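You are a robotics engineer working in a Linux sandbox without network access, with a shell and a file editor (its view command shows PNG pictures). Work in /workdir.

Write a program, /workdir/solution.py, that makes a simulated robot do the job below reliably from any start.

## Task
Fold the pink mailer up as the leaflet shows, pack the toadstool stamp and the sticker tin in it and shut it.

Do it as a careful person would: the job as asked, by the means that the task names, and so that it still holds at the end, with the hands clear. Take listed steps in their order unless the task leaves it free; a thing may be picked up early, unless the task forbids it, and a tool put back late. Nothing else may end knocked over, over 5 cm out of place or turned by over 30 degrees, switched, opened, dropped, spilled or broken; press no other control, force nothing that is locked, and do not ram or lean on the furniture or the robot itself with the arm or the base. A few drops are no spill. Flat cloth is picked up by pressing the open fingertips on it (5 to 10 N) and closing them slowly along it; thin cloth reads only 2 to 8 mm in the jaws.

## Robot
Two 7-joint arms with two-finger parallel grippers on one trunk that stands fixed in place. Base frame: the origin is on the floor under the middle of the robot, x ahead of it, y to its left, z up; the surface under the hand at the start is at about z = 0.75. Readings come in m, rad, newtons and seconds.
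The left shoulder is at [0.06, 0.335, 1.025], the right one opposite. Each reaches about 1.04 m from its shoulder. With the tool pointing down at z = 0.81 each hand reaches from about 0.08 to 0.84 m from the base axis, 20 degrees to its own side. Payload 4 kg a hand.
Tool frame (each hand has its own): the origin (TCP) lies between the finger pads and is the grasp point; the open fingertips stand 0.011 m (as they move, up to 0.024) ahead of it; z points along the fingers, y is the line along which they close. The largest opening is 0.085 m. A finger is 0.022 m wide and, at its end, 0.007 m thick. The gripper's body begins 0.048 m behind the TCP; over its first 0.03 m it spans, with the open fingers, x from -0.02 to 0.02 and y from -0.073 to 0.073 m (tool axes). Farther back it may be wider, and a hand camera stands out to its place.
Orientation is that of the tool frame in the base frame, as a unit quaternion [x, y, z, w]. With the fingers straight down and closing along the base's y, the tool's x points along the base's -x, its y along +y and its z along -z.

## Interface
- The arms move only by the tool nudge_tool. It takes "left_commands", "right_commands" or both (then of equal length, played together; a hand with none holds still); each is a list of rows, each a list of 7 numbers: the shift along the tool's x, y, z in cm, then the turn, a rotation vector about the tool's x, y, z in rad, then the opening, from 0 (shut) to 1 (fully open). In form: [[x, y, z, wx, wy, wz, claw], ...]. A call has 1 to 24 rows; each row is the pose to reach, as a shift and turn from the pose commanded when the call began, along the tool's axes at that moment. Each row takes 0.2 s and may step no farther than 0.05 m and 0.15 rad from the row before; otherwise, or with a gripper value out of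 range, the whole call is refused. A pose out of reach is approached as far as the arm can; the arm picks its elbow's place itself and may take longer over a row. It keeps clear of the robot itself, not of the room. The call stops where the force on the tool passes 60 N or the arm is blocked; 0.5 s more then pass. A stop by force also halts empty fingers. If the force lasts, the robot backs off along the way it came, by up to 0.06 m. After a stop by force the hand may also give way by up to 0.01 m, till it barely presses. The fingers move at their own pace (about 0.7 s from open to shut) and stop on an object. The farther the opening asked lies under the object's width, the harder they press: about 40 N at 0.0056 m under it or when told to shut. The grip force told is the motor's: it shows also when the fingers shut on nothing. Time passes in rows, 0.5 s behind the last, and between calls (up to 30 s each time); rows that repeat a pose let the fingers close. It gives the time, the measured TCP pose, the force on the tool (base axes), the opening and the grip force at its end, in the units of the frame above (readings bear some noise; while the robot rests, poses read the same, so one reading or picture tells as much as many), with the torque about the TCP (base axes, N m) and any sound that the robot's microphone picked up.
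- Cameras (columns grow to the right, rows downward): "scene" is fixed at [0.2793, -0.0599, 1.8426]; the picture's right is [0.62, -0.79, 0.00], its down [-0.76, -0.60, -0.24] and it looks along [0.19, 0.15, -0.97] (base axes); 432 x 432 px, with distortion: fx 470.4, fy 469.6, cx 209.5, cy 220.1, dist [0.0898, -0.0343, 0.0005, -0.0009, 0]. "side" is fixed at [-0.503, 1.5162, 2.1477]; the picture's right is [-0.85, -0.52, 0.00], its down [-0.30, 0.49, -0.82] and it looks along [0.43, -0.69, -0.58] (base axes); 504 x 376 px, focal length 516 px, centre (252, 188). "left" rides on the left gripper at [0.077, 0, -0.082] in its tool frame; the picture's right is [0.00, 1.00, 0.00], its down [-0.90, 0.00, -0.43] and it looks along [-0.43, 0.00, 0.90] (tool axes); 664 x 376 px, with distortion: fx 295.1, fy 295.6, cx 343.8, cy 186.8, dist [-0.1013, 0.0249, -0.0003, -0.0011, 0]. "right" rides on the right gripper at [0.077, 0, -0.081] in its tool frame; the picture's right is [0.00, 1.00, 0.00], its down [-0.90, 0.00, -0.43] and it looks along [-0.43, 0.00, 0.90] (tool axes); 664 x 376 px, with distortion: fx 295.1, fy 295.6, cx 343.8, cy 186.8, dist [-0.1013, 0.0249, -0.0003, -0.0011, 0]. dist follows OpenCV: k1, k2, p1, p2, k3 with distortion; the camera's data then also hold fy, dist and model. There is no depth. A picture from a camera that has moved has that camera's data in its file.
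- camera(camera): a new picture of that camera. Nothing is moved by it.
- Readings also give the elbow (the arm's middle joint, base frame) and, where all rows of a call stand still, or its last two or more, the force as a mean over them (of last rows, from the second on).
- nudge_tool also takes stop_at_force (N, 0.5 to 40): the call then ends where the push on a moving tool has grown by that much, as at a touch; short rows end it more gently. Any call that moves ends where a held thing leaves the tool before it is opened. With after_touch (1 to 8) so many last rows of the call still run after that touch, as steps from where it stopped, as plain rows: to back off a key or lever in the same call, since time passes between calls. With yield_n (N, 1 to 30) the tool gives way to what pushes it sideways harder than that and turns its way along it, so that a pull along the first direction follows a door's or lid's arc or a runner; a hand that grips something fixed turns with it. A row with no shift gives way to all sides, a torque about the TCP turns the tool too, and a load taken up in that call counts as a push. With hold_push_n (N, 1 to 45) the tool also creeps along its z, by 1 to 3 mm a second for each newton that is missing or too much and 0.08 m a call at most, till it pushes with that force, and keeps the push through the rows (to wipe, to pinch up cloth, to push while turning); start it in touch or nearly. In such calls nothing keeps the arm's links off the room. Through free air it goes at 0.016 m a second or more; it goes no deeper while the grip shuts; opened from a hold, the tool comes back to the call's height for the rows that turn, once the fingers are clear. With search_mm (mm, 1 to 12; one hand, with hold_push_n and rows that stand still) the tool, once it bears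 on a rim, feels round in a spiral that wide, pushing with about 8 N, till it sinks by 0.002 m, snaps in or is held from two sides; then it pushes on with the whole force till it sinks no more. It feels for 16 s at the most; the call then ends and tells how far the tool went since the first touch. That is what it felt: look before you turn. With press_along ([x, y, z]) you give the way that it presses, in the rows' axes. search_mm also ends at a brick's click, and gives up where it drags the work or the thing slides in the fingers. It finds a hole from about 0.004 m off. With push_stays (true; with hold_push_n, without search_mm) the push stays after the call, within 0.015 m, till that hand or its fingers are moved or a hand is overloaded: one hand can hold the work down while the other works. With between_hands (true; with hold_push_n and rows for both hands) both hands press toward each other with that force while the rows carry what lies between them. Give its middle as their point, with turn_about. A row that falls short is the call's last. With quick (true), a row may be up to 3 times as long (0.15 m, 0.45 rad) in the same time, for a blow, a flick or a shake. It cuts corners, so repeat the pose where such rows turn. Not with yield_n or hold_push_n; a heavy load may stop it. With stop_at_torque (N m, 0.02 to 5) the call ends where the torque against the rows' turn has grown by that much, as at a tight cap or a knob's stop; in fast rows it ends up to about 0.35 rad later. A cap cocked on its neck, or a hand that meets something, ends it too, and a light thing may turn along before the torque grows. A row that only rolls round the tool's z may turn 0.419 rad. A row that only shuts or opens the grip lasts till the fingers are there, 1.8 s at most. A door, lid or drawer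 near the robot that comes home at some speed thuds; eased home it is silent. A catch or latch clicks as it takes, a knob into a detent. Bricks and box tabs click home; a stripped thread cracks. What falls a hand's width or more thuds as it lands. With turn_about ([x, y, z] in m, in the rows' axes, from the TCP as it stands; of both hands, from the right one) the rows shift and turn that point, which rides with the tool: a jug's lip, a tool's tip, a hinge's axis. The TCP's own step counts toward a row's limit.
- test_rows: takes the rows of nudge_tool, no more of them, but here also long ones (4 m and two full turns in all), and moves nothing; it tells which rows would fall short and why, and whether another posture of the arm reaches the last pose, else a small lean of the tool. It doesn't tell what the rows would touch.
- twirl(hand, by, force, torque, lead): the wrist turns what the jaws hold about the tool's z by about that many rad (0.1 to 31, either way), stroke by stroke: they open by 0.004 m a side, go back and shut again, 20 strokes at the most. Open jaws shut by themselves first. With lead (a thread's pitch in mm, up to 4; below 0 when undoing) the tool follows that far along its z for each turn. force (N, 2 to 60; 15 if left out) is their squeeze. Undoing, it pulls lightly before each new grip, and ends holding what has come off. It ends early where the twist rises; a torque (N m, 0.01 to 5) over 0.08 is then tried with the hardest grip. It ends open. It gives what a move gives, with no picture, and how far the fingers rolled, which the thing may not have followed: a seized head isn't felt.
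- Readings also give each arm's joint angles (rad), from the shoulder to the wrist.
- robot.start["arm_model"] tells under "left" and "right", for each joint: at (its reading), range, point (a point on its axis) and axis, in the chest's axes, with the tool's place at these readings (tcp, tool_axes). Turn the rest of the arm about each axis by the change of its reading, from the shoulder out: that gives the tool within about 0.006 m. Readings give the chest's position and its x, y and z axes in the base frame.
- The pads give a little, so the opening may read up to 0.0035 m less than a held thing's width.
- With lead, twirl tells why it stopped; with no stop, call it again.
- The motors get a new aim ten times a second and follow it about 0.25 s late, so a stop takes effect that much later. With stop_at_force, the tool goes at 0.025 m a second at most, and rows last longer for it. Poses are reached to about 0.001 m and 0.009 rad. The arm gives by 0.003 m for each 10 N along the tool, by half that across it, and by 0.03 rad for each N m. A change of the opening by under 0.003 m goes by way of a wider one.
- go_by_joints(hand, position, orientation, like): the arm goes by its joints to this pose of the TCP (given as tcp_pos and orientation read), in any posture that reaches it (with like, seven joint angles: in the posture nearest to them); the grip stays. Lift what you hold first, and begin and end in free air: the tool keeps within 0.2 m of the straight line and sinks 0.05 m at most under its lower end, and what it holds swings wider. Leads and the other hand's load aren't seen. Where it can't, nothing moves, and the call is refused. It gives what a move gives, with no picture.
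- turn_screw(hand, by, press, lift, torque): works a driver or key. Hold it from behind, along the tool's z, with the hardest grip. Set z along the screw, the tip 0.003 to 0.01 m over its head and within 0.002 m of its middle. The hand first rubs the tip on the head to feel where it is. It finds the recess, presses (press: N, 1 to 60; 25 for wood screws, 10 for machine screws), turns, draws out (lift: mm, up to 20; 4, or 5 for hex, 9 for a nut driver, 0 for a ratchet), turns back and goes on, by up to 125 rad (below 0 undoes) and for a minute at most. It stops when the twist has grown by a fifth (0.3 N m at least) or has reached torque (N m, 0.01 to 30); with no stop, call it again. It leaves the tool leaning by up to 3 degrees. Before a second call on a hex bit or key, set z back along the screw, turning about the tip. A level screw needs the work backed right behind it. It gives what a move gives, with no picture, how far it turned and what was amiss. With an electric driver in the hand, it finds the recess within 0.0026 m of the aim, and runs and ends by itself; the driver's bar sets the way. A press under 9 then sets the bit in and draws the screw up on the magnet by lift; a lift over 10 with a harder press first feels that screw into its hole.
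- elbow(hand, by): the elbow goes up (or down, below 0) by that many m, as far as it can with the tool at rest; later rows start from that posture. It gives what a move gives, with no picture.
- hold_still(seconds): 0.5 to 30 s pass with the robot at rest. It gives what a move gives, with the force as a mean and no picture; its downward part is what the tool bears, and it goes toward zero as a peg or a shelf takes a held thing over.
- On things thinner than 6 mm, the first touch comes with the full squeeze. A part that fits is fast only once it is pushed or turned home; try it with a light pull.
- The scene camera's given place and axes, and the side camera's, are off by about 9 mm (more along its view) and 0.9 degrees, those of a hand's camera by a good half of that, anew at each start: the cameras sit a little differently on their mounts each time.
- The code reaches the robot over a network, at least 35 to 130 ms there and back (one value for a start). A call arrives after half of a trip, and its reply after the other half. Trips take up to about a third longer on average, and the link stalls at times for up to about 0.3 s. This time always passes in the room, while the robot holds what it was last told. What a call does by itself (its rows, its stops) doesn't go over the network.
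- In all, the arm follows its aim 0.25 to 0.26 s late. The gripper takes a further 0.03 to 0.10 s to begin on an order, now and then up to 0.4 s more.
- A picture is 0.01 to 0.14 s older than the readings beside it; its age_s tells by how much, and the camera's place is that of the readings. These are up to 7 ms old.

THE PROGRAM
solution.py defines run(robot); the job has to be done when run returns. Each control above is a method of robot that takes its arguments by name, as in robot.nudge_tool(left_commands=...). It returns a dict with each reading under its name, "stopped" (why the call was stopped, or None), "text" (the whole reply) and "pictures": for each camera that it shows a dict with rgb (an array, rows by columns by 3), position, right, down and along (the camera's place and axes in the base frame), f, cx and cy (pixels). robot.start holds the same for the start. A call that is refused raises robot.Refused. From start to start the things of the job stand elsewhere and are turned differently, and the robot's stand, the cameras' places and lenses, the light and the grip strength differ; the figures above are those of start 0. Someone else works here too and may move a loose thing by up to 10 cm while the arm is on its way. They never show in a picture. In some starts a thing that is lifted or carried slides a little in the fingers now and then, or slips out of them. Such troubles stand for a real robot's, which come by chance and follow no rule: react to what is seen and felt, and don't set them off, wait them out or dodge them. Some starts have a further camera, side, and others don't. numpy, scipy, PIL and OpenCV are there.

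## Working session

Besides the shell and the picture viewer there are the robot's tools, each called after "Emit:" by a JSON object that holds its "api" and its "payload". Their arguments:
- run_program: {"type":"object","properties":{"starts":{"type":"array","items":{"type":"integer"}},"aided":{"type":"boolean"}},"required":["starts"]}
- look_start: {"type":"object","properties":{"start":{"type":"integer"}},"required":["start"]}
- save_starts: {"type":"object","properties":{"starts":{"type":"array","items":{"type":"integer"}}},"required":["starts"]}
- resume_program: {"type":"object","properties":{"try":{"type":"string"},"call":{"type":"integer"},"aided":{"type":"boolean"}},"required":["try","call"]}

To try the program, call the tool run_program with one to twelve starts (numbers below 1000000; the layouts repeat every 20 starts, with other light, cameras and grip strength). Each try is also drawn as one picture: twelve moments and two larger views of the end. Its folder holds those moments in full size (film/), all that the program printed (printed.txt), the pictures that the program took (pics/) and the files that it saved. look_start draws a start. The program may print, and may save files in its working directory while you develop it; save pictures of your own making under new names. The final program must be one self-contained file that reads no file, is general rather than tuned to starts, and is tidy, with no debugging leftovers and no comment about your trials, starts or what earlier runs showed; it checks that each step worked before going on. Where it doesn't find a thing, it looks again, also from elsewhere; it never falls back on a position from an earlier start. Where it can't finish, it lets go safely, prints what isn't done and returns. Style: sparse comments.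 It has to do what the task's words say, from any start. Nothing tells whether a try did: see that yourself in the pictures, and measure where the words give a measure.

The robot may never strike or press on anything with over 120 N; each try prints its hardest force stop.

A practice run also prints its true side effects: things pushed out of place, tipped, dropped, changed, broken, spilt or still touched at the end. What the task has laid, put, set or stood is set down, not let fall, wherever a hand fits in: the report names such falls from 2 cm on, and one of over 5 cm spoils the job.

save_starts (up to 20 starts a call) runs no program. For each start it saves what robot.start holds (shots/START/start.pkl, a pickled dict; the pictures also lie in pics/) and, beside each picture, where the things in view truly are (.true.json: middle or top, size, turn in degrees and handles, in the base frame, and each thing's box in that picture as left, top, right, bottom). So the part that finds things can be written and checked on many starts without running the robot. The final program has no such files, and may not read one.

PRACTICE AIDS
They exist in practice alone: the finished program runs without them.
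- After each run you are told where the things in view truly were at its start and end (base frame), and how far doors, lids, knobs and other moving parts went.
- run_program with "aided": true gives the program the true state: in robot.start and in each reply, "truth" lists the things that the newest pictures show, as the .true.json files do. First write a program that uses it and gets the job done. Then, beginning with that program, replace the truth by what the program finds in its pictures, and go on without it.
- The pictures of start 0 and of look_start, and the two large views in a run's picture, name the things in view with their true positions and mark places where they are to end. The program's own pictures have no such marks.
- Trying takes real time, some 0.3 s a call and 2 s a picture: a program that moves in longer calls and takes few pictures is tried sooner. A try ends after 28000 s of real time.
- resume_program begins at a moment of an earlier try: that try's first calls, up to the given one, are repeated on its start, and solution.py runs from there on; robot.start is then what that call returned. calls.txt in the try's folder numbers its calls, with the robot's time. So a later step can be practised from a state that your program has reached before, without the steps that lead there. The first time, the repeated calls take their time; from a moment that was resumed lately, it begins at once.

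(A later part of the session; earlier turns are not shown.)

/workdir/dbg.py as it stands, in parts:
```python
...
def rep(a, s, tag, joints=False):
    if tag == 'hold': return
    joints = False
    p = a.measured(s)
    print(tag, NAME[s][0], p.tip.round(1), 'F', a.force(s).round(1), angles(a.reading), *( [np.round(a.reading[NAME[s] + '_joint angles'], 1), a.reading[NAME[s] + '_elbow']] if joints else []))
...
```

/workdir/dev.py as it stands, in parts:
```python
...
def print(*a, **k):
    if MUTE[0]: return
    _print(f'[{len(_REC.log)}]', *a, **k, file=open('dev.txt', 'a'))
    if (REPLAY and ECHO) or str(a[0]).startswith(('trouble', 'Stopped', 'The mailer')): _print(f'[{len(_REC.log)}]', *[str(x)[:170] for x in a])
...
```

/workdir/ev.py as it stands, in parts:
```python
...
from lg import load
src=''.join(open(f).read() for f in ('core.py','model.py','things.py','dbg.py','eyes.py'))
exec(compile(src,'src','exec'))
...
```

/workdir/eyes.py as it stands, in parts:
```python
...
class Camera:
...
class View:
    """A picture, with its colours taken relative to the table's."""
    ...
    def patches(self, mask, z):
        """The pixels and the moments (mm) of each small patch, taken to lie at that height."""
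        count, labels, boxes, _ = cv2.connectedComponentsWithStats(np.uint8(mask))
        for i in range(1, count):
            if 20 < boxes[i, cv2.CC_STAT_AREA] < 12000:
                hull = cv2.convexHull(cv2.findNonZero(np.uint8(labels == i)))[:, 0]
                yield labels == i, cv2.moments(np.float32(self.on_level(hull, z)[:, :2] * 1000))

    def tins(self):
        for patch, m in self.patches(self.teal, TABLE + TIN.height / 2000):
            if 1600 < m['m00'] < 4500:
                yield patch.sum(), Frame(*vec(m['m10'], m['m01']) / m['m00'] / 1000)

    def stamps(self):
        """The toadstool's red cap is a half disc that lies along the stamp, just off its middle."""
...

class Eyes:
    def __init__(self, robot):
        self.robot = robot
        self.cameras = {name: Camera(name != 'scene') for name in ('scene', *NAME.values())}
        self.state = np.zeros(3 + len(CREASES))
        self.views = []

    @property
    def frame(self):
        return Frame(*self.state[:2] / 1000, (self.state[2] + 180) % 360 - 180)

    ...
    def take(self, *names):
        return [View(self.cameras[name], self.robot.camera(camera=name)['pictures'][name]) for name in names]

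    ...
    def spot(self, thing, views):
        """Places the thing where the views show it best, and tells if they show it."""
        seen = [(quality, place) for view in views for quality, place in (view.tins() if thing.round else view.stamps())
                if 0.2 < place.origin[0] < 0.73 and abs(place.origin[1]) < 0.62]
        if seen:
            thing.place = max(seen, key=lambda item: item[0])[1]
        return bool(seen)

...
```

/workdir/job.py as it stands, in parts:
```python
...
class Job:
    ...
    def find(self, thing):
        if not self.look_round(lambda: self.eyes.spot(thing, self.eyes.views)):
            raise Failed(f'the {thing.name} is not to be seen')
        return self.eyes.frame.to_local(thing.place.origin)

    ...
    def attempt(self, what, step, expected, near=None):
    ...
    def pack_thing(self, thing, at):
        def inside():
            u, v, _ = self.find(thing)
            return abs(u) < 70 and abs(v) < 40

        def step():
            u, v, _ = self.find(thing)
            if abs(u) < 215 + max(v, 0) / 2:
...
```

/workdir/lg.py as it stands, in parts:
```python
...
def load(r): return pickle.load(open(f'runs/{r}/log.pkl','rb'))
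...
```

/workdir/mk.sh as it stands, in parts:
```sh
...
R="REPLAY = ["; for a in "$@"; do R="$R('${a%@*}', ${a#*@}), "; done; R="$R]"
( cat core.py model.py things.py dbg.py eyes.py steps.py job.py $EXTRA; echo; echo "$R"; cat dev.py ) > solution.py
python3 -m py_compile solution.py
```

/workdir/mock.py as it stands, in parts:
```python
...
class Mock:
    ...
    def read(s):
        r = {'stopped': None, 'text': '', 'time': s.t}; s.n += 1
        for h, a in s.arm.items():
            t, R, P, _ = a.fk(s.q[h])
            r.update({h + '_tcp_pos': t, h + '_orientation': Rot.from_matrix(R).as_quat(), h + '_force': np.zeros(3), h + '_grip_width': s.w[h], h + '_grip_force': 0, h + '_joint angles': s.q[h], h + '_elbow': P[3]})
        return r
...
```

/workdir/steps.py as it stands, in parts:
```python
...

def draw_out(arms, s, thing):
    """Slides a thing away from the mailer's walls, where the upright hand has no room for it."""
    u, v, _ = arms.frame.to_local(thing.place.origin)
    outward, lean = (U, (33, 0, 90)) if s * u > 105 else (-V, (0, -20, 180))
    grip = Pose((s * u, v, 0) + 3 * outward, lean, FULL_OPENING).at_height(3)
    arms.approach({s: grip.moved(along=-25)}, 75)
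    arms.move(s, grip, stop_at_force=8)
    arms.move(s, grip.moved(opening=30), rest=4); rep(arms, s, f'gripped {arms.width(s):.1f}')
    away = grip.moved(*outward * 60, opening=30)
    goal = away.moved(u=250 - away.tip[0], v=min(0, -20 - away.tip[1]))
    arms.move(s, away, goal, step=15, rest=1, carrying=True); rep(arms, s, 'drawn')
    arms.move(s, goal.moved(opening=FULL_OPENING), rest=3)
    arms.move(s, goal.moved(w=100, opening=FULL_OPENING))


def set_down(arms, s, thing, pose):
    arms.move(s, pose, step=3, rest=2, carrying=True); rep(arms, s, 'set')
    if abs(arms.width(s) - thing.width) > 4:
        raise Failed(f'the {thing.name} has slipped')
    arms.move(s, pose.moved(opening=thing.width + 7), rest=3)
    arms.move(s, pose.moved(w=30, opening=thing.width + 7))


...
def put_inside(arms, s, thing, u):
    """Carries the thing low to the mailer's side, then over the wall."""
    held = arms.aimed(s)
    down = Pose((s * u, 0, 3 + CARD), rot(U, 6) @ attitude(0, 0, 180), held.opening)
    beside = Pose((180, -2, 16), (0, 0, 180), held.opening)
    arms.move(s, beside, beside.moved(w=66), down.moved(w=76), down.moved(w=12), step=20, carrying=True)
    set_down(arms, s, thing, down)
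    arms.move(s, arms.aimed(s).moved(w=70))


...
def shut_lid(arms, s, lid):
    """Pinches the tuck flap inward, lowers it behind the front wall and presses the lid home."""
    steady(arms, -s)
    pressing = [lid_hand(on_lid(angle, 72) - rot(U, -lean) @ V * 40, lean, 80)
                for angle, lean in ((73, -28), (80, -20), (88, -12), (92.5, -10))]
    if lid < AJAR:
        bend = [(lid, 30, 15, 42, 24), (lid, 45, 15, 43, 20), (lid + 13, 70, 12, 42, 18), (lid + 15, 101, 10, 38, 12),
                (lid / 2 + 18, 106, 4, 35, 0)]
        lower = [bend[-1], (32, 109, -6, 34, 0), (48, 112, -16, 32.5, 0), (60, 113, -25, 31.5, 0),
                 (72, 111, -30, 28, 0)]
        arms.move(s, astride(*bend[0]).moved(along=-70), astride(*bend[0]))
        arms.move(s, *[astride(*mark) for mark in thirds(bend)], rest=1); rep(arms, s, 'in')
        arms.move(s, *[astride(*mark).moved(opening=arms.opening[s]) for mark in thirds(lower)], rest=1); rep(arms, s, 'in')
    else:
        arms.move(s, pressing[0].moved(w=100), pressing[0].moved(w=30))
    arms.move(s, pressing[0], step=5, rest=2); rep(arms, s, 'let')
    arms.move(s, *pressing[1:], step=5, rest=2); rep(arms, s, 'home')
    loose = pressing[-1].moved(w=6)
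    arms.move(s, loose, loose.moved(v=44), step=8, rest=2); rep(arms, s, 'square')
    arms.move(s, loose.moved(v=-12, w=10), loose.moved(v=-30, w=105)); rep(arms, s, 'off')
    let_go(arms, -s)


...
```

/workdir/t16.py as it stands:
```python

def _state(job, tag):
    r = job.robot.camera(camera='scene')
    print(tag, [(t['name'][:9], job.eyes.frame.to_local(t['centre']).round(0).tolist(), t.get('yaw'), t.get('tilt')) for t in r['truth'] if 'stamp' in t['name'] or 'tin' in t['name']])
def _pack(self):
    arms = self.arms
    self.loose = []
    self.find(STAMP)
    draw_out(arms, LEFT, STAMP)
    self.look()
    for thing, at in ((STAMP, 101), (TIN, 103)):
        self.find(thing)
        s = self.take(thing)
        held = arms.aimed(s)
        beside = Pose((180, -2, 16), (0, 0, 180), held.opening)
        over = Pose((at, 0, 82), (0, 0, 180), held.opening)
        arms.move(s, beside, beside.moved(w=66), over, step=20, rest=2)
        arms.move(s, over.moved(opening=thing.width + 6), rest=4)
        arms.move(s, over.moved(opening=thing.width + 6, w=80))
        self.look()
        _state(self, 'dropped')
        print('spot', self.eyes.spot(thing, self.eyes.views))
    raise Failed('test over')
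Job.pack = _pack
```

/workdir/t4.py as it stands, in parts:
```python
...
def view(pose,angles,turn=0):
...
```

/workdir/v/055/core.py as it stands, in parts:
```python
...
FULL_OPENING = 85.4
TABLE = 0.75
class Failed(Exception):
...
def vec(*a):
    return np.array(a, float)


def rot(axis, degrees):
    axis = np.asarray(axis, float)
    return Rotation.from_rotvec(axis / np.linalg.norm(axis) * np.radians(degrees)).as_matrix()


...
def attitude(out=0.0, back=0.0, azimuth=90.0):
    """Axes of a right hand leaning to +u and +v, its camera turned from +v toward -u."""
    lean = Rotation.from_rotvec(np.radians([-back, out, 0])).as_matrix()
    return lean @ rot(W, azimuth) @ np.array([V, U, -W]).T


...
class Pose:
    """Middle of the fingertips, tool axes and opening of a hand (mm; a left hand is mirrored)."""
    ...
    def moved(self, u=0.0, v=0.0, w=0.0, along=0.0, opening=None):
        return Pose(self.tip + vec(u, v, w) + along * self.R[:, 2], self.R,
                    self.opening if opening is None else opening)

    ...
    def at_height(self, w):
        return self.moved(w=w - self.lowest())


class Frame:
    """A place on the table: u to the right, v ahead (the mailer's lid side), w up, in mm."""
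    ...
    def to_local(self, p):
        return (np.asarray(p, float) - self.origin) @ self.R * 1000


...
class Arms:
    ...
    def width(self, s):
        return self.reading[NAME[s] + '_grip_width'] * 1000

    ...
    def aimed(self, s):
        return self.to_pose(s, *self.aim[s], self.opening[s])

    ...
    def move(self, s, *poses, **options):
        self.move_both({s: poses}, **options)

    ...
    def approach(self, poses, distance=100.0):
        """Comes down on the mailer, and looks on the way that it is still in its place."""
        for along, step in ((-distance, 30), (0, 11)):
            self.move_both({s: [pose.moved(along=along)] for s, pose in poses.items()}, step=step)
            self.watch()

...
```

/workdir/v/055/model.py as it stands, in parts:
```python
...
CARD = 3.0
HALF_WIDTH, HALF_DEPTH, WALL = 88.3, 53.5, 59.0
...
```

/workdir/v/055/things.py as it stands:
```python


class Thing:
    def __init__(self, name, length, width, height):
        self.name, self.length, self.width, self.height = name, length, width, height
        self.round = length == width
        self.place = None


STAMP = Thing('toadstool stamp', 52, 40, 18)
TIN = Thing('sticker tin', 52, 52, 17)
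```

View /workdir/pics/flip.png

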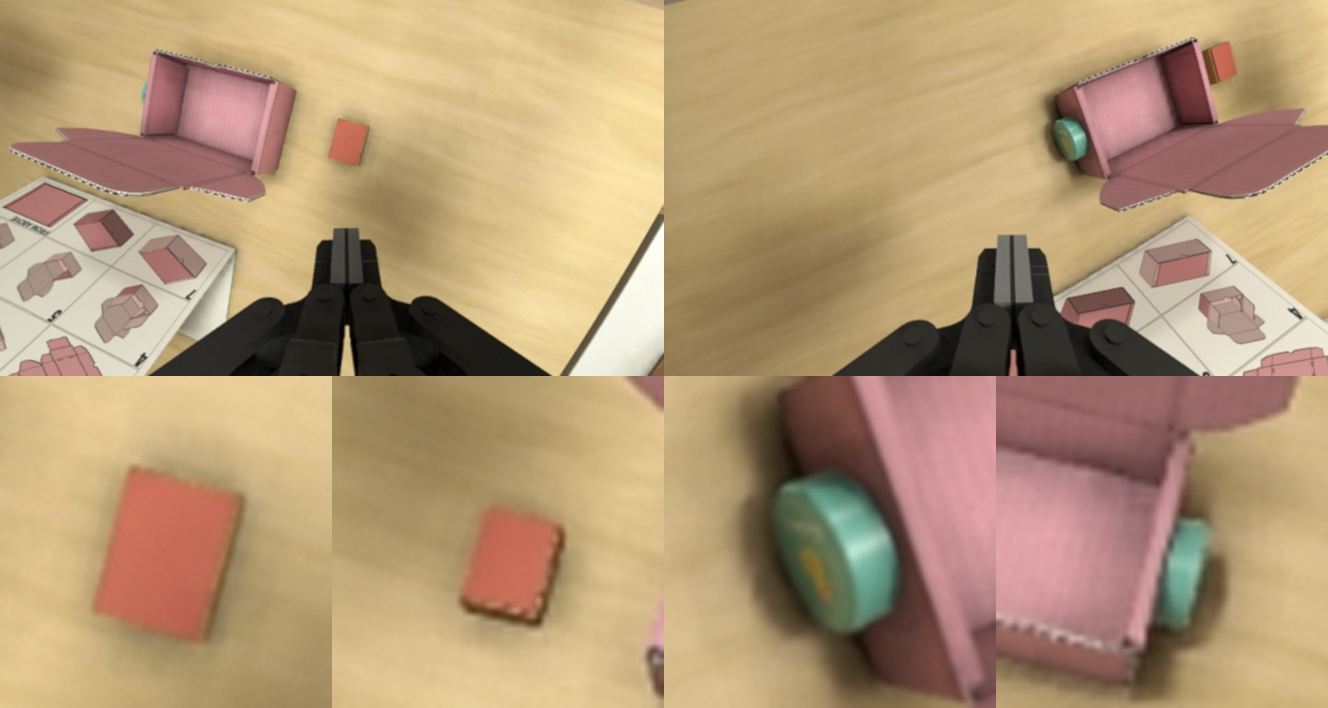

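```bash
cd /workdir && python3 - <<'E'
def sub(f,a,b):
    s=open(f).read(); assert s.count(a)==1,(f,a); open(f,'w').write(s.replace(a,b))
sub('things.py',"""        self.place = None
""","""        self.place = self.seen_from = None
        self.may_have_tumbled = False
""")
sub('eyes.py',"""

class Eyes:""","""
    def rubber_faces(self):
        \"\"\"A stamp that has tumbled over shows its plain red rubber.\"\"\"
        for patch, m in self.patches((self.rosy > 0.42) & (self.rosy - 1.45 * self.cool > 0.3),
                                     TABLE + STAMP.height / 1000):
            if 600 < m['m00'] < 2800:
                turn = np.degrees(np.arctan2(2 * m['mu11'], m['mu20'] - m['mu02'])) / 2
                yield patch.sum(), Frame(*vec(m['m10'], m['m01']) / m['m00'] / 1000, turn)

    def sightings(self, thing):
        if thing.round:
            return self.tins()
        return [*self.stamps(), *(self.rubber_faces() if thing.may_have_tumbled else ())]


class Eyes:""")
sub('eyes.py',"""        seen = [(quality, place) for view in views for quality, place in (view.tins() if thing.round else view.stamps())
""","""        seen = [(quality, place, view.position) for view in views for quality, place in view.sightings(thing)
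""")
sub('eyes.py',"""            thing.place = max(seen, key=lambda item: item[0])[1]
""","""            _, thing.place, thing.seen_from = max(seen, key=lambda item: item[0])
""")
sub('job.py',"""        def inside():
            u, v, _ = self.find(thing)
            return abs(u) < 70 and abs(v) < 40
""","""        def inside():
            \"\"\"Whether the line of sight to the thing goes in through the mailer's mouth.\"\"\"
            at, eye = self.find(thing) + thing.height * W, self.eyes.frame.to_local(thing.seen_from)
            u, v, _ = at + (eye - at) * (WALL - at[2]) / (eye[2] - at[2])
            return abs(u) < 82 and abs(v) < 52
""")
sub('steps.py',"""    arms.move(s, beside, beside.moved(w=66), down.moved(w=76), down.moved(w=12), step=20, carrying=True)
""","""    thing.may_have_tumbled = True
    arms.move(s, beside, beside.moved(w=66), down.moved(w=76), down.moved(w=12), step=34, carrying=True)
""")
s=open('steps.py').read()
old=s[s.index('def draw_out('):s.index('def set_down(')]
new='''def draw_out(arms, s, thing):
    """Slides a thing away from the mailer's walls, where the upright hand has no room for it."""
    u, v, _ = arms.frame.to_local(thing.place.origin)
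    if v < -HALF_DEPTH and s * u < 105:
        outward, grip = -V, Pose((s * u, min(v, -70), 0), (0, -20, 180), FULL_OPENING).at_height(3)
    else:
        outward, grip = U, Pose((max(s * u, 104), v, 0), (28, 0, 90), FULL_OPENING).at_height(3)
    arms.approach({s: grip.moved(along=-25)}, 75)
    arms.move(s, grip, stop_at_force=8)
    arms.move(s, grip.moved(opening=30), rest=4); rep(arms, s, f'gripped {arms.width(s):.1f}')
    away = grip.moved(*outward * 60, opening=30)
    goal = away.moved(u=240 - away.tip[0], v=min(0, -20 - away.tip[1]))
    arms.move(s, away, goal, step=15, rest=1, carrying=True); rep(arms, s, 'drawn')
    arms.move(s, goal.moved(opening=FULL_OPENING), rest=3)
    # Passing over the thing lays it flat if it stands on its edge.
    over = Pose((185, goal.tip[1], 30), (0, 0, 90))
    arms.move(s, goal.moved(w=60, opening=FULL_OPENING), over.moved(w=40), over, over.moved(u=75), step=15)


'''
open('steps.py','w').write(s.replace(old,new))
E
cat > /tmp/fp.py <<'E'
import glob,pickle,sys
exec(open('core.py').read()); exec(open('model.py').read()); exec(open('things.py').read()); exec(open('eyes.py').read())
def ev(d,lo,step):
    D=pickle.load(open(d+'/log.pkl','rb')); cams={n:Camera(n!='scene') for n in ('scene','left','right')}
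    out=[];k=0;seen=set()
    for i,(n,kw,r) in enumerate(D['log']):
        if n!='camera' or isinstance(r,str): continue
        name=kw['camera']
        if name in seen and i<lo: continue
        k+=1
        if name in seen and k%step: continue
        seen.add(name)
        v=View(cams[name],r['pictures'][name])
        for q,p in v.rubber_faces():
            if .2<p.origin[0]<.73 and abs(p.origin[1])<.62: out.append((i+1,name[0],int(q),p.origin[:2].round(3).tolist(),round(p.turn)))
    print(d[5:],out[:6],len(out))
ev('runs/057_start110',360,1)
for d in sorted(glob.glob('runs/054_start*'))+sorted(glob.glob('runs/045_start*')): ev(d,270,2)
E
python3 /tmp/fp.py
```

```text
057_start110 [(364, 's', 167, [0.498, 0.237], 3), (365, 'r', 569, [0.506, 0.248], 4), (366, 'l', 1012, [0.508, 0.248], 5), (367, 's', 166, [0.497, 0.237], 6), (379, 's', 167, [0.498, 0.237], 2), (380, 'r', 571, [0.506, 0.248], 6)] 8
054_start100 [] 0
054_start101 [] 0
054_start102 [] 0
054_start103 [(394, 'r', 189, [0.521, 0.154], 4)] 1
054_start104 [] 0
054_start105 [] 0
054_start106 [] 0
054_start107 [(427, 'r', 74, [0.52, 0.147], 3)] 1
054_start108 [] 0
054_start109 [] 0
054_start110 [] 0
054_start111 [] 0
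045_start78 [] 0
045_start80 [] 0
045_start81 [] 0
045_start83 [] 0
045_start85 [] 0
045_start87 [] 0
045_start88 [] 0
045_start91 [] 0
045_start93 [] 0
045_start96 [] 0
045_start97 [] 0
045_start98 [] 0
```

```bash
cd /workdir && cat > /tmp/fp2.py <<'E'
import glob,pickle,sys
exec(open('core.py').read()); exec(open('model.py').read()); exec(open('things.py').read()); exec(open('eyes.py').read())
def ev(d,idx):
    D=pickle.load(open(d+'/log.pkl','rb')); cams={n:Camera(n!='scene') for n in ('scene','left','right')}
    for i,(n,kw,r) in enumerate(D['log']):
        if n!='camera' or (i>6 and i+1 not in idx): continue
        name=kw['camera']; v=View(cams[name],r['pictures'][name])
        if i<=6: continue
        for patch,m in v.patches((v.rosy > 0.42) & (v.rosy - 1.45 * v.cool > 0.3),.768):
            if m['m00']>500: print(d[5:],i+1,name,round(m['m00']),'glow',v.glow[patch].mean().round(),'rosy',v.rosy[patch].mean().round(2),'cool',v.cool[patch].mean().round(2))
ev('runs/057_start110',(364,365,366)); ev('runs/054_start103',(394,)); ev('runs/054_start107',(427,))
E
python3 /tmp/fp2.py
cat > t17.py <<'E'

_pack_real = Job.pack
def _both(self):
    self.loose = []
    self.find(STAMP)
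    self.attempt('pack', lambda: put_inside_old(self.arms, self.take(STAMP), STAMP, -14), {})
    try: _pack(self)
    except Failed: pass
    STAMP.may_have_tumbled = True
    _pack_real(self)
    _state(self, 'packed')
    raise Failed('test over')
def put_inside_old(arms, s, thing, u):
    held = arms.aimed(s)
    down = Pose((s * u, 0, 3 + CARD), rot(U, 6) @ attitude(0, 0, 180), held.opening)
    beside = Pose((180, -2, 16), (0, 0, 180), held.opening)
    arms.move(s, beside, beside.moved(w=66), down.moved(w=76), down.moved(w=12), step=20, carrying=True)
Job.pack = _both
E
cat t16.py t17.py > /tmp/t.py; EXTRA=/tmp/t.py ./mk.sh 057_start110@382; grep -n "^38[0-3]\|^4[0-9] " runs/057_start110/calls.txt | cut -c1-100; head -3 runs/057_start110/calls.txt; tail -2 runs/057_start110/calls.txt
```

```text
057_start110 364 scene 1211 glow 69.0 rosy 0.51 cool 0.11
057_start110 365 right 1585 glow 68.0 rosy 0.52 cool 0.12
057_start110 366 left 1436 glow 70.0 rosy 0.52 cool 0.13
054_start103 394 right 614 glow 21.0 rosy 0.5 cool 0.12
054_start107 427 right 605 glow 23.0 rosy 0.49 cool 0.1
40:40 77.0 s nudge_tool
41:41 79.4 s nudge_tool
42:42 79.5 s camera
43:43 79.6 s camera
44:44 79.7 s camera
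45:45 85.3 s nudge_tool
46:46 85.4 s camera
47:47 87.1 s nudge_tool
48:48 87.2 s camera
49:49 90.1 s nudge_tool
380:380 754.5 s camera
381:381 754.6 s camera
382:382 755.5 s camera
1 2.1 s nudge_tool
2 19.1 s go_by_joints
3 19.2 s camera
381 754.6 s camera
382 755.5 s camera
```

```bash
cd /workdir && python3 - <<'E'
def sub(f,a,b):
    s=open(f).read(); assert s.count(a)==1,(f,a); open(f,'w').write(s.replace(a,b))
sub('eyes.py',"(self.rosy > 0.42) & (self.rosy - 1.45 * self.cool > 0.3)","(self.rosy > 0.3) & (self.rosy - 1.45 * self.cool > 0.15)")
sub('eyes.py',"if 600 < m['m00'] < 2800:","if 600 < m['m00'] < 2800 and self.glow[patch].mean() > 36:")
E
python3 /tmp/fp.py | grep -v "\[\] 0"; EXTRA=/tmp/t.py ./mk.sh 057_start110@382
```

```text
057_start110 [(364, 's', 223, [0.497, 0.236], 2), (365, 'r', 659, [0.506, 0.248], 3), (366, 'l', 1166, [0.508, 0.247], 5), (367, 's', 223, [0.497, 0.236], 2), (379, 's', 223, [0.497, 0.236], 2), (380, 'r', 669, [0.506, 0.248], 8)] 8
054_start107 [(296, 'r', 399, [0.479, 0.173], -65)] 1
```

Emit:
{"api": "resume_program", "payload": {"try": "057_start110", "call": 382, "aided": true}}

```text
start 110: the program ran to its end; ended at 841 s after 35 calls; force stops 0; side effects: gift stamp was dropped, not set down; gift tin was dropped, not set down; toadstool stamp was let fall 7 cm into its place; sticker tin was let fall 6 cm into its place; picture: runs/058_start110/film.png
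truly, at the start (base frame, m): pink mailer middle [0.426, -0.073, 0.751], turned -62.0 degrees; toadstool stamp middle [0.423, 0.341, 0.759], turned -160.0 degrees; pink mailer inside top [0.43, -0.071, 0.753], turned -62.0 degrees; sticker tin middle [0.355, -0.299, 0.758], turned -161.0 degrees; pink mailer right inner wall middle [0.511, -0.235, 0.751], turned to 0.0 degrees (shut 90.0, open 0.0); pink mailer right wall top middle [0.496, -0.206, 0.751], turned to 0.0 degrees (shut 90.0, open 0.0); pink mailer right outer wall middle [0.481, -0.177, 0.751], turned to -0.0 degrees (shut 90.0, open 0.0); pink mailer right front ear middle [0.404, -0.207, 0.751], turned to -0.0 degrees (shut 90.0, open 0.0); pink mailer right back ear middle [0.549, -0.131, 0.751], turned to 0.0 degrees (shut 90.0, open 0.0); pink mailer left back ear middle [0.448, 0.061, 0.751], turned to 0.0 degrees (shut 90.0, open 0.0); pink mailer left lid wing middle [0.526, 0.091, 0.751], turned to 0.0 degrees (shut 90.0, open 0.0); pink mailer left inner wall middle [0.341, 0.089, 0.751], turned to 0.0 degrees (shut 90.0, open 0.0); pink mailer left wall top middle [0.356, 0.061, 0.751], turned to 0.0 degrees (shut 90.0, open 0.0); pink mailer left outer wall middle [0.371, 0.032, 0.751], turned to -0.0 degrees (shut 90.0, open 0.0); pink mailer right lid wing middle [0.618, -0.083, 0.751], turned to 0.0 degrees (shut 90.0, open 0.0); pink mailer back wall middle [0.5, -0.034, 0.751], turned to -0.0 degrees (shut 90.0, open 0.0)
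truly, at the end (base frame, m): pink mailer middle [0.532, 0.077, 0.751], turned -83.0 degrees; toadstool stamp middle [0.524, 0.207, 0.759], turned -14.0 degrees; pink mailer inside top [0.536, 0.078, 0.753], turned -83.0 degrees; sticker tin middle [0.53, -0.027, 0.776], turned -176.0 degrees; pink mailer tuck flap middle [0.593, 0.085, 0.94], turned to 1.1 degrees (shut 90.0, open 0.0); pink mailer right lid wing middle [0.602, -0.014, 0.863], turned to 0.0 degrees (shut 90.0, open 0.0); pink mailer left lid wing middle [0.578, 0.182, 0.863], turned to 0.0 degrees (shut 90.0, open 0.0); pink mailer lid middle [0.59, 0.084, 0.862], turned to -0.5 degrees (shut 90.0, open 0.0); pink mailer right wall top middle [0.542, -0.008, 0.811], turned to 87.4 degrees (shut 90.0, open 0.0); pink mailer left wall top middle [0.522, 0.162, 0.81], turned to 92.9 degrees (shut 90.0, open 0.0); pink mailer right inner wall middle [0.542, -0.004, 0.782], turned to 91.9 degrees (shut 90.0, open 0.0); pink mailer right outer wall middle [0.543, -0.011, 0.781], turned to 89.5 degrees (shut 90.0, open 0.0); pink mailer right front ear middle [0.511, -0.011, 0.781], turned to 89.4 degrees (shut 90.0, open 0.0); pink mailer right back ear middle [0.573, -0.004, 0.781], turned to 89.4 degrees (shut 90.0, open 0.0); pink mailer left outer wall middle [0.521, 0.165, 0.781], turned to 89.5 degrees (shut 90.0, open 0.0); pink mailer left inner wall middle [0.522, 0.158, 0.781], turned to 86.4 degrees (shut 90.0, open 0.0)
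truly, parts that move: pink mailer right inner wall turns from 90 (shut) to 0 (open) degrees: 0 at the start, 0 to 91.9 on the way, 91.9 at the end; pink mailer right wall top turns from 90 (shut) to 0 (open) degrees: 0 at the start, 0 to 87.4 on the way, 87.4 at the end; pink mailer right outer wall turns from 90 (shut) to 0 (open) degrees: -0 at the start, -0 to 89.5 on the way, 89.5 at the end; pink mailer right front ear turns from 90 (shut) to 0 (open) degrees: -0 at the start, -0 to 89.4 on the way, 89.4 at the end; pink mailer right back ear turns from 90 (shut) to 0 (open) degrees: 0 at the start, 0 to 89.4 on the way, 89.4 at the end; pink mailer left back ear turns from 90 (shut) to 0 (open) degrees: 0 at the start, 0 to 89.4 on the way, 89.4 at the end; pink mailer left lid wing turns from 90 (shut) to 0 (open) degrees: 0 at the start, 0 to 0 on the way, 0 at the end; pink mailer left inner wall turns from 90 (shut) to 0 (open) degrees: 0 at the start, 0 to 86.4 on the way, 86.4 at the end
replay ('057_start110', 382) 0.8496835
[416] Stopped: the sticker tin is not where it was. Not done: pack the stamp and the tin, shut the lid.
END 532,77 7 t0 bw=88 fw=87 lbe=89 lfe=89 liw=86 low=90 lwt=93 rbe=89 rfe=89 riw=92 row=90 rwt=87 tf=1
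```

```bash
cd /workdir && (echo; echo "_pack_real = Job.pack"; cat t16.py; grep -v "^_pack_real" t17.py) > /tmp/t.py; EXTRA=/tmp/t.py ./mk.sh 057_start110@382; python3 - <<'E'
import pickle,numpy as np
exec(open('core.py').read()); exec(open('model.py').read()); exec(open('things.py').read()); exec(open('eyes.py').read())
D=pickle.load(open('runs/054_start107/log.pkl','rb')); cams={n:Camera(n!='scene') for n in ('scene','left','right')}
for i,(n,kw,r) in enumerate(D['log']):
    if n=='camera' and (i<7 or i+1==296):
        v=View(cams[kw['camera']],r['pictures'][kw['camera']])
        if i>7:
            for patch,m in v.patches((v.rosy > 0.3) & (v.rosy - 1.45 * v.cool > 0.15),.768):
                if m['m00']>500: print(round(m['m00']),'glow',v.glow[patch].mean().round(),'rosy',v.rosy[patch].mean().round(2),'cool',v.cool[patch].mean().round(2), list(v.stamps()))
E
```

```text
1446 glow 37.0 rosy 0.59 cool 0.29 [(np.float32(4008.475), <__main__.Frame object at 0x7f10763e4050>)]
3227 glow 32.0 rosy 0.42 cool 0.17 [(np.float32(4008.475), <__main__.Frame object at 0x7f107bfb1a90>)]
```

Emit:
{"api": "resume_program", "payload": {"try": "057_start110", "call": 382, "aided": true}}

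```text
start 110: the program ran to its end; ended at 937 s after 96 calls; force stops 0; side effects: none; picture: runs/059_start110/film.png
truly, at the start (base frame, m): pink mailer middle [0.426, -0.073, 0.751], turned -62.0 degrees; toadstool stamp middle [0.423, 0.341, 0.759], turned -160.0 degrees; pink mailer inside top [0.43, -0.071, 0.753], turned -62.0 degrees; sticker tin middle [0.355, -0.299, 0.758], turned -161.0 degrees; pink mailer right inner wall middle [0.511, -0.235, 0.751], turned to 0.0 degrees (shut 90.0, open 0.0); pink mailer right wall top middle [0.496, -0.206, 0.751], turned to 0.0 degrees (shut 90.0, open 0.0); pink mailer right outer wall middle [0.481, -0.177, 0.751], turned to -0.0 degrees (shut 90.0, open 0.0); pink mailer right front ear middle [0.404, -0.207, 0.751], turned to -0.0 degrees (shut 90.0, open 0.0); pink mailer right back ear middle [0.549, -0.131, 0.751], turned to 0.0 degrees (shut 90.0, open 0.0); pink mailer left back ear middle [0.448, 0.061, 0.751], turned to 0.0 degrees (shut 90.0, open 0.0); pink mailer left lid wing middle [0.526, 0.091, 0.751], turned to 0.0 degrees (shut 90.0, open 0.0); pink mailer left inner wall middle [0.341, 0.089, 0.751], turned to 0.0 degrees (shut 90.0, open 0.0); pink mailer left wall top middle [0.356, 0.061, 0.751], turned to 0.0 degrees (shut 90.0, open 0.0); pink mailer left outer wall middle [0.371, 0.032, 0.751], turned to -0.0 degrees (shut 90.0, open 0.0); pink mailer right lid wing middle [0.618, -0.083, 0.751], turned to 0.0 degrees (shut 90.0, open 0.0); pink mailer back wall middle [0.5, -0.034, 0.751], turned to -0.0 degrees (shut 90.0, open 0.0)
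truly, at the end (base frame, m): pink mailer middle [0.524, 0.071, 0.751], turned -87.0 degrees; toadstool stamp middle [0.524, 0.117, 0.762], turned 1.0 degrees; pink mailer inside top [0.528, 0.071, 0.753], turned -87.0 degrees; sticker tin middle [0.521, 0.052, 0.761], turned 156.0 degrees; pink mailer left lid wing middle [0.576, 0.172, 0.863], turned to 0.0 degrees (shut 90.0, open 0.0); pink mailer right lid wing middle [0.587, -0.024, 0.863], turned to 0.0 degrees (shut 90.0, open 0.0); pink mailer tuck flap middle [0.583, 0.074, 0.94], turned to 1.1 degrees (shut 90.0, open 0.0); pink mailer left wall top middle [0.519, 0.156, 0.81], turned to 92.9 degrees (shut 90.0, open 0.0); pink mailer right wall top middle [0.529, -0.014, 0.811], turned to 87.4 degrees (shut 90.0, open 0.0); pink mailer left outer wall middle [0.519, 0.159, 0.781], turned to 89.5 degrees (shut 90.0, open 0.0); pink mailer right outer wall middle [0.529, -0.017, 0.781], turned to 89.5 degrees (shut 90.0, open 0.0); pink mailer left back ear middle [0.55, 0.158, 0.781], turned to 89.4 degrees (shut 90.0, open 0.0); pink mailer left inner wall middle [0.52, 0.152, 0.781], turned to 86.4 degrees (shut 90.0, open 0.0); pink mailer right inner wall middle [0.528, -0.01, 0.782], turned to 91.9 degrees (shut 90.0, open 0.0); pink mailer right front ear middle [0.497, -0.016, 0.781], turned to 89.4 degrees (shut 90.0, open 0.0); pink mailer right back ear middle [0.56, -0.012, 0.781], turned to 89.4 degrees (shut 90.0, open 0.0)
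truly, parts that move: pink mailer right inner wall turns from 90 (shut) to 0 (open) degrees: 0 at the start, 0 to 91.9 on the way, 91.9 at the end; pink mailer right wall top turns from 90 (shut) to 0 (open) degrees: 0 at the start, 0 to 87.4 on the way, 87.4 at the end; pink mailer right outer wall turns from 90 (shut) to 0 (open) degrees: -0 at the start, -0 to 89.5 on the way, 89.5 at the end; pink mailer right front ear turns from 90 (shut) to 0 (open) degrees: -0 at the start, -0 to 89.4 on the way, 89.4 at the end; pink mailer right back ear turns from 90 (shut) to 0 (open) degrees: 0 at the start, 0 to 89.4 on the way, 89.4 at the end; pink mailer left back ear turns from 90 (shut) to 0 (open) degrees: 0 at the start, 0 to 89.4 on the way, 89.4 at the end; pink mailer left lid wing turns from 90 (shut) to 0 (open) degrees: 0 at the start, 0 to 0 on the way, 0 at the end; pink mailer left inner wall turns from 90 (shut) to 0 (open) degrees: 0 at the start, 0 to 86.4 on the way, 86.4 at the end
replay ('057_start110', 382) 0.8984929
[441] trouble when trying to pack the sticker tin: the sticker tin is not in the fingers
[478] Stopped: test over. Not done: pack the stamp and the tin, shut the lid.
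END 524,71 3 t0 bw=88 fw=87 lbe=89 lfe=89 liw=86 low=90 lwt=93 rbe=89 rfe=89 riw=92 row=90 rwt=87 tf=1
```

```bash
cd /workdir && grep -v SEEN runs/059_start110/dev.txt | cut -c1-75; cat > thg.py <<'E'
import pickle,sys
L=pickle.load(open(f'runs/{sys.argv[1]}/log.pkl','rb'))['log']
last={}
for i in range(int(sys.argv[2]),len(L)):
    r=L[i][2]
    if isinstance(r,str): continue
    for t in r.get('truth',[]):
        if 'stamp' in t['name'] or t['name'].endswith(' tin'):
            x=(t['centre'],t.get('yaw'),t.get('tilt'))
            o=last.get(t['name'])
            if not o or max(abs(a-b) for a,b in zip(o[0],x[0]))>0.004 or abs(o[2]-x[2])>8: print(i+1,t['name'][-5:],*x,end='; '); last[t['name']]=x
E
python3 thg.py 059_start110 382
```

```text
[382] dropped [('toadstool', [-176.0, -9.0, 9.0], -176.0, 180), ('sticker t
[382] spot True
[382] > pack the toadstool stamp
[388] gripped 52.1 l [177.5  -8.3  10. ] F [-0.  -0.1  0.2] 524,71 3 t0 bw=
[389] drawn l [240.5 -19.5   9.7] F [ 1.  -0.3 -0.8] 524,71 3 t0 bw=88 fw=8
[395] > pack the toadstool stamp
[400] picked 39.9 l [238.2 -18.3   5.5] F [-0.1 -0.1  0.1] 524,71 3 t0 bw=8
[404] set l [14.6  0.7 10.9] F [ 1.4 -1.2  8. ] 524,71 3 t0 bw=88 fw=87 lbe
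[411] > make room for the tin
[417] pushed l [14.2  0.4  8.4] F [ 0.3  0.1 -0.1] 524,71 3 t0 bw=88 fw=87 
[422] > pack the sticker tin
[428] gripped 52.1 r [104.7   5.2  15. ] F [ 0.3 -0.5  1.4] 524,71 3 t0 bw=
[429] drawn r [240.4 -18.6  15. ] F [-0.4  1.2  3.3] 524,71 3 t0 bw=88 fw=8
[436] > pack the sticker tin
[441] picked 42.3 r [292.3 -23.3   4. ] F [-0.2 -0.2 -0.1] 524,71 3 t0 liw=
[441] trouble when trying to pack the sticker tin: the sticker tin is not i
[446] > pack the sticker tin
[452] gripped 51.1 r [197.5  -6.   10.3] F [ 0.2 -0.1  0.4] 524,71 3 t0 bw=
[455] drawn r [241.4 -18.6  10.5] F [ 0.4 -0.3  0. ] 524,71 3 t0 bw=88 fw=8
[462] > pack the sticker tin
[467] picked 51.9 r [241.5 -19.4   6.7] F [ 0.1 -0.  -0.1] 524,71 3 t0 bw=8
[470] set r [18.1 -0.6  9.2] F [0.6 0.4 2.6] 524,71 3 t0 bw=88 fw=87 liw=86
[478] packed [('toadstool', [-47.0, 3.0, 12.0], 1.0, 180), ('sticker t', [1
[478] Stopped: test over. Not done: pack the stamp and the tin, shut the li
383 stamp [0.505, 0.246, 0.759] -176.0 180; 383 r tin [0.53, -0.027, 0.776] -176.0 90; 389 stamp [0.491, 0.308, 0.759] -177.0 180; 401 stamp [0.491, 0.308, 0.771] -177.0 180; 402 stamp [0.512, 0.254, 0.77] 17.0 180; 403 stamp [0.524, 0.085, 0.773] 3.0 174; 404 stamp [0.524, 0.085, 0.765] 3.0 174; 417 stamp [0.524, 0.117, 0.762] 1.0 180; 429 r tin [0.517, -0.165, 0.776] -177.0 90; 430 r tin [0.513, -0.165, 0.776] -177.0 90; 431 r tin [0.515, -0.22, 0.759] 101.0 180; 439 r tin [0.525, -0.143, 0.758] 101.0 180; 440 r tin [0.527, -0.125, 0.758] 101.0 180; 453 r tin [0.53, -0.171, 0.759] 101.0 180; 455 r tin [0.517, -0.171, 0.759] 101.0 180; 468 r tin [0.516, -0.17, 0.774] 101.0 180; 469 r tin [0.522, 0.052, 0.775] 157.0 174; 470 r tin [0.522, 0.052, 0.764] 157.0 174; 
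```

```bash
cd /workdir && python3 - <<'E'
def sub(f,a,b):
    s=open(f).read(); assert s.count(a)==1,(f,a); open(f,'w').write(s.replace(a,b))
sub('eyes.py',"self.glow[patch].mean() > 36:","self.glow[patch].mean() > 40:")
sub('eyes.py',"""                yield patch.sum(), Frame(*vec(m['m10'], m['m01']) / m['m00'] / 1000, turn)""","""                yield self.glow[patch].sum() / 8, Frame(*vec(m['m10'], m['m01']) / m['m00'] / 1000, turn)""")
sub('steps.py',"loose.moved(v=44), step=8","loose.moved(v=48), step=8")
E
cat mock.py | head -70; cat mjob.py | head -50; python3 - <<'E'
import json,glob,numpy as np
for k in range(20):
    T={}
    for f in glob.glob(f'/workdir/shots/{k}/pics/*.true.json'):
        j=json.load(open(f)); j=j if isinstance(j,list) else j.get('things',j.get('truth'))
        for t in j: T[t['name']]=t
    m=T['pink mailer']; a=np.radians(m['yaw']+90); c=np.array(m['centre'][:2])+.05*np.array([np.cos(a),np.sin(a)])
    g=lambda n:np.round(T[n]['centre'][:2],2).tolist() if n in T else None
    print(k,c.round(2),round((m['yaw']+90+180)%360-180),g('toadstool stamp'),g('sticker tin'),g('mailer leaflet'),[n for n in T if 'mailer' not in n and n not in('toadstool stamp','sticker tin')])
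E
```

```text
import sys, pickle, inspect, numpy as np
from scipy.spatial.transform import Rotation as Rot
from ik import Arm
class Mock:
    class Refused(Exception): pass
    def __init__(s, start=5):
        s.start = pickle.load(open(f'shots/{start}/start.pkl', 'rb')); s.t = 0; s.n = 0
        s.arm = {h: Arm(s.start['arm_model'][h], np.array(s.start['chest position'])) for h in ('left', 'right')}
        s.q = {h: np.array(s.start[h + '_joint angles']) for h in s.arm}; s.w = {h: .085 for h in s.arm}
    def ik(s, h, p, R, q):
        a = s.arm[h]
        for i in range(8):
            t, Rt, P, A = a.fk(q); J = np.vstack([np.cross(A, t - P).T, A.T]); e = np.r_[p - t, Rot.from_matrix(R @ Rt.T).as_rotvec()]
            if np.abs(e).max() < 1e-5: break
            w = np.ones(7)
            for k in range(3):
                dq = (J * w).T @ np.linalg.solve((J * w) @ J.T + 1e-5 * np.eye(6), e)
                bad = (q + dq < a.rng[:, 0] - 1e-4) & (q <= a.rng[:, 0] + 1e-4) | (q + dq > a.rng[:, 1] + 1e-4) & (q >= a.rng[:, 1] - 1e-4)
                if not bad.any(): break
                w[bad] = 0
            q = np.clip(q + np.clip(dq, -.3, .3), *a.rng.T)
        return q, np.abs(e[:3]).max() > .003 or np.abs(e[3:]).max() > .03
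    def read(s):
        r = {'stopped': None, 'text': '', 'time': s.t}; s.n += 1
        for h, a in s.arm.items():
            t, R, P, _ = a.fk(s.q[h])
            r.update({h + '_tcp_pos': t, h + '_orientation': Rot.from_matrix(R).as_quat(), h + '_force': np.zeros(3), h + '_grip_width': s.w[h], h + '_grip_force': 0, h + '_joint angles': s.q[h], h + '_elbow': P[3]})
        return r
    def who(s): return '/'.join(f'{f.function}:{f.lineno}' for f in inspect.stack()[2:][::-1] if f.function not in ('play', 'move', 'move_both', '<module>', 'run', 'raise_elbow', 'who'))[-60:]
    def nudge_tool(s, **k):
        for key, rows in k.items():
            if not key.endswith('commands'): continue
            h = key[:-9]; a = s.arm[h]; t, R, _, _ = a.fk(s.q[h]); Q = []; E = []; short = False; rows = np.array(rows)
            D = np.diff(np.vstack([np.zeros(7), rows]), axis=0); Rs = Rot.from_rotvec(np.vstack([np.zeros(3), rows[:, 3:6]]))
            if np.linalg.norm(D[:, :3], axis=1).max() > 5 or (Rs[:-1].inv() * Rs[1:]).magnitude().max() > .15: print('REFUSED', s.who(), np.linalg.norm(D[:, :3], axis=1).max())
            for r in rows:
                s.q[h], bad = s.ik(h, t + R @ r[:3] / 100, R @ Rot.from_rotvec(r[3:6]).as_matrix(), s.q[h]); short |= bad
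                Q.append(s.q[h]); E.append(a.fk(s.q[h])[2][3])
            Q = np.array(Q); E = np.array(E) * [1, 1 if h == 'left' else -1, 1]; s.w[h] = rows[-1, 6] * .0854
            m = [x for x, c in ((f'SHORT', short), (f'q6={Q[:,5].min():.2f}', Q[:, 5].min() < .2), (f'q6={Q[:,5].max():.2f}', Q[:, 5].max() > 1.9), (f'q4={Q[:,3].max():.2f}', Q[:, 3].max() > 2.35), (f'q4={Q[:,3].min():.2f}', Q[:, 3].min() < .45),
                 (f'q7={abs(Q[:,6]).max():.2f}', abs(Q[:, 6]).max() > 2.9), (f'ey={E[:,1].min():.2f}', E[:, 1].min() < .1), (f'ey={E[:,1].max():.2f}', E[:, 1].max() > .48)) if c]
            if m: print(' ', s.n, h[0], s.who(), *m)
        s.t += .2 * len(rows) + .6
        return s.read()
    def elbow(s, hand, by):
        a = s.arm[hand]; q = s.q[hand]; t, R, P, _ = a.fk(q); z0 = P[3, 2]
        for i in range(200):
            _, _, P, A = a.fk(q); J = np.vstack([np.cross(A, t - P).T, A.T]); n = np.linalg.svd(J)[2][-1]
            g = np.cross(A[:3], P[3] - P[:3])[:, 2] @ n[:3] * np.sign(by)
            if abs(g) < .004 or abs(P[3, 2] - z0) > abs(by): break
            q2 = q + .02 * np.sign(g) * n
            if (q2 < a.rng[:, 0]).any() or (q2 > a.rng[:, 1]).any(): break
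            q = s.ik(hand, t, R, q2)[0]
        s.q[hand] = q; s.t += 2; print('  elbow', hand, s.who(), q.round(1)); return s.read()
    def go_by_joints(s, hand, position, orientation, like):
        q = np.array(like, float)
        for i in range(6): q = s.ik(hand, np.array(position), Rot.from_quat(orientation).as_matrix(), q)[0]
        s.q[hand] = q; s.t += 3; return s.read()
def load(*files):
    g = {'note': lambda a: None, 'rep': lambda *a: None}
    for f in files: exec(compile(open(f).read(), f, 'exec'), g)
    return g
# whole job in the kinematic mock; reports elbow range, joint margins and transit clearances per step
import sys, mock, json, glob, collections, inspect
from mock import np, Rot
g=mock.load('core.py','model.py','things.py','steps.py','job.py')
C={}; exec(open('coll.py').read().split('import pickle')[0],C)
START=int(sys.argv[1]); 
for a in sys.argv[2:]: exec(a,g)
T={}
for f in glob.glob(f'shots/{START}/pics/*.true.json'):
    d=json.load(open(f))
    for t in (d if isinstance(d,list) else d['things']): T[t['name']]=t
Frame=g['Frame']
class Eyes:
    def __init__(s,r): s.angles={}; s.views=[]; m=T['pink mailer']; s.frame=Frame(*m['centre'][:2],(m['yaw']+90+180)%360-180)
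    def look(s): pass
    def take(s,*a): return []
    def find_blank(s): return True
    def calibrate(s,v): return True
    def follow(s,near,exp): s.frame=near; s.angles.update(exp); EXP.clear(); return True
    def mailer_moved(s): return False
    def spot(s,t,v):
        if t.place is None: t.place=Frame(*T[t.name]['centre'][:2],T[t.name]['yaw'])
        return True
    def inspect(s,t,c): pass
g['Eyes']=Eyes; g['show']=lambda j:0
def wrap(n,u):
    o=g[n]
    def f(a,s,t,x): o(a,s,t,x); t.place=Frame(*a.frame.to_world((u(x),0,0))[:2])
    g[n]=f
wrap('put_inside',lambda x:x); wrap('push_aside',lambda x:-x)
EXP={}; STAT=collections.OrderedDict(); cur=['survey']
class M(mock.Mock):
    def nudge_tool(s,**k):
        fn=[f.function for f in inspect.stack()[1:] if f.function not in('play','move','move_both','<module>','<lambda>','approach','carry','press','hold')][0]
        st=STAT.setdefault(cur[0],{})
        n=len(next(v for key,v in k.items() if key.endswith('commands')))
        base={h:s.arm[h].fk(s.q[h])[:2] for h in s.arm}
        for i in range(n):
            P={}
            for h,sd in (('right',1),('left',-1)):
                a=s.arm[h]
                if h+'_commands' in k:
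                    r=np.array(k[h+'_commands'][i]); t,R=base[h]; pr=np.array(k[h+'_commands'][i-1]) if i else np.zeros(7)
                    if np.linalg.norm(r[:3]-pr[:3])>5 or (Rot.from_rotvec(pr[3:6]).inv()*Rot.from_rotvec(r[3:6])).magnitude()>.15: st['REFUSED '+fn]=1
                    s.q[h],bad=s.ik(h,t+R@r[:3]/100,R@Rot.from_rotvec(r[3:6]).as_matrix(),s.q[h]); s.w[h]=r[6]*.0854
                    if bad: st['SHORT '+h[0]+fn]=1
                t,R,J,_=a.fk(s.q[h]); q=s.q[h]
                def lo(key,v,lim):
                    if v<lim: st[key]=min(st.get(key,9e9),round(float(v),2))
                def hi(key,v,lim):
0 [ 0.55 -0.04] -38 [0.49, 0.35] [0.42, -0.34] None []
1 [0.52 0.01] -107 [0.47, 0.28] [0.5, -0.25] None []
2 [0.46 0.04] -3 [0.34, 0.29] [0.55, -0.23] None []
3 [ 0.43 -0.06] 24 [0.43, 0.22] [0.54, -0.34] None []
4 [0.49 0.11] 4 [0.6, 0.38] [0.49, -0.23] None []
5 [ 0.48 -0.03] -2 [0.51, 0.38] [0.43, -0.41] None []
6 [0.35 0.05] 14 [0.5, 0.33] [0.36, -0.45] [0.78, -0.02] []
7 [ 0.51 -0.08] -45 [0.54, 0.33] [0.44, -0.31] None []
8 [0.51 0.04] 31 [0.46, 0.25] [0.49, -0.27] None []
9 [0.45 0.07] 93 [0.37, 0.42] [0.47, -0.19] None []
10 [ 0.47 -0.05] 28 [0.42, 0.34] [0.36, -0.3] None []
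11 [ 0.55 -0.03] -57 [0.51, 0.39] [0.34, -0.26] None []
12 [ 0.44 -0.04] -57 [0.38, 0.28] [0.51, -0.4] None []
13 [ 0.43 -0.01] -81 [0.31, 0.22] [0.39, -0.31] None []
14 [0.53 0.06] -29 [0.42, 0.35] [0.61, -0.24] None []
15 [0.48 0.05] 46 [0.47, 0.4] [0.44, -0.41] None []
16 [ 0.45 -0.09] 2 [0.61, 0.31] [0.5, -0.27] None []
17 [ 0.46 -0.09] -45 [0.37, 0.32] [0.44, -0.3] [0.78, 0.04] []
18 [0.45 0.08] -101 [0.44, 0.31] [0.38, -0.28] None []
19 [0.36 0.14] 11 [0.36, 0.48] [0.48, -0.08] None ['white divider', 'slotted stand']
```

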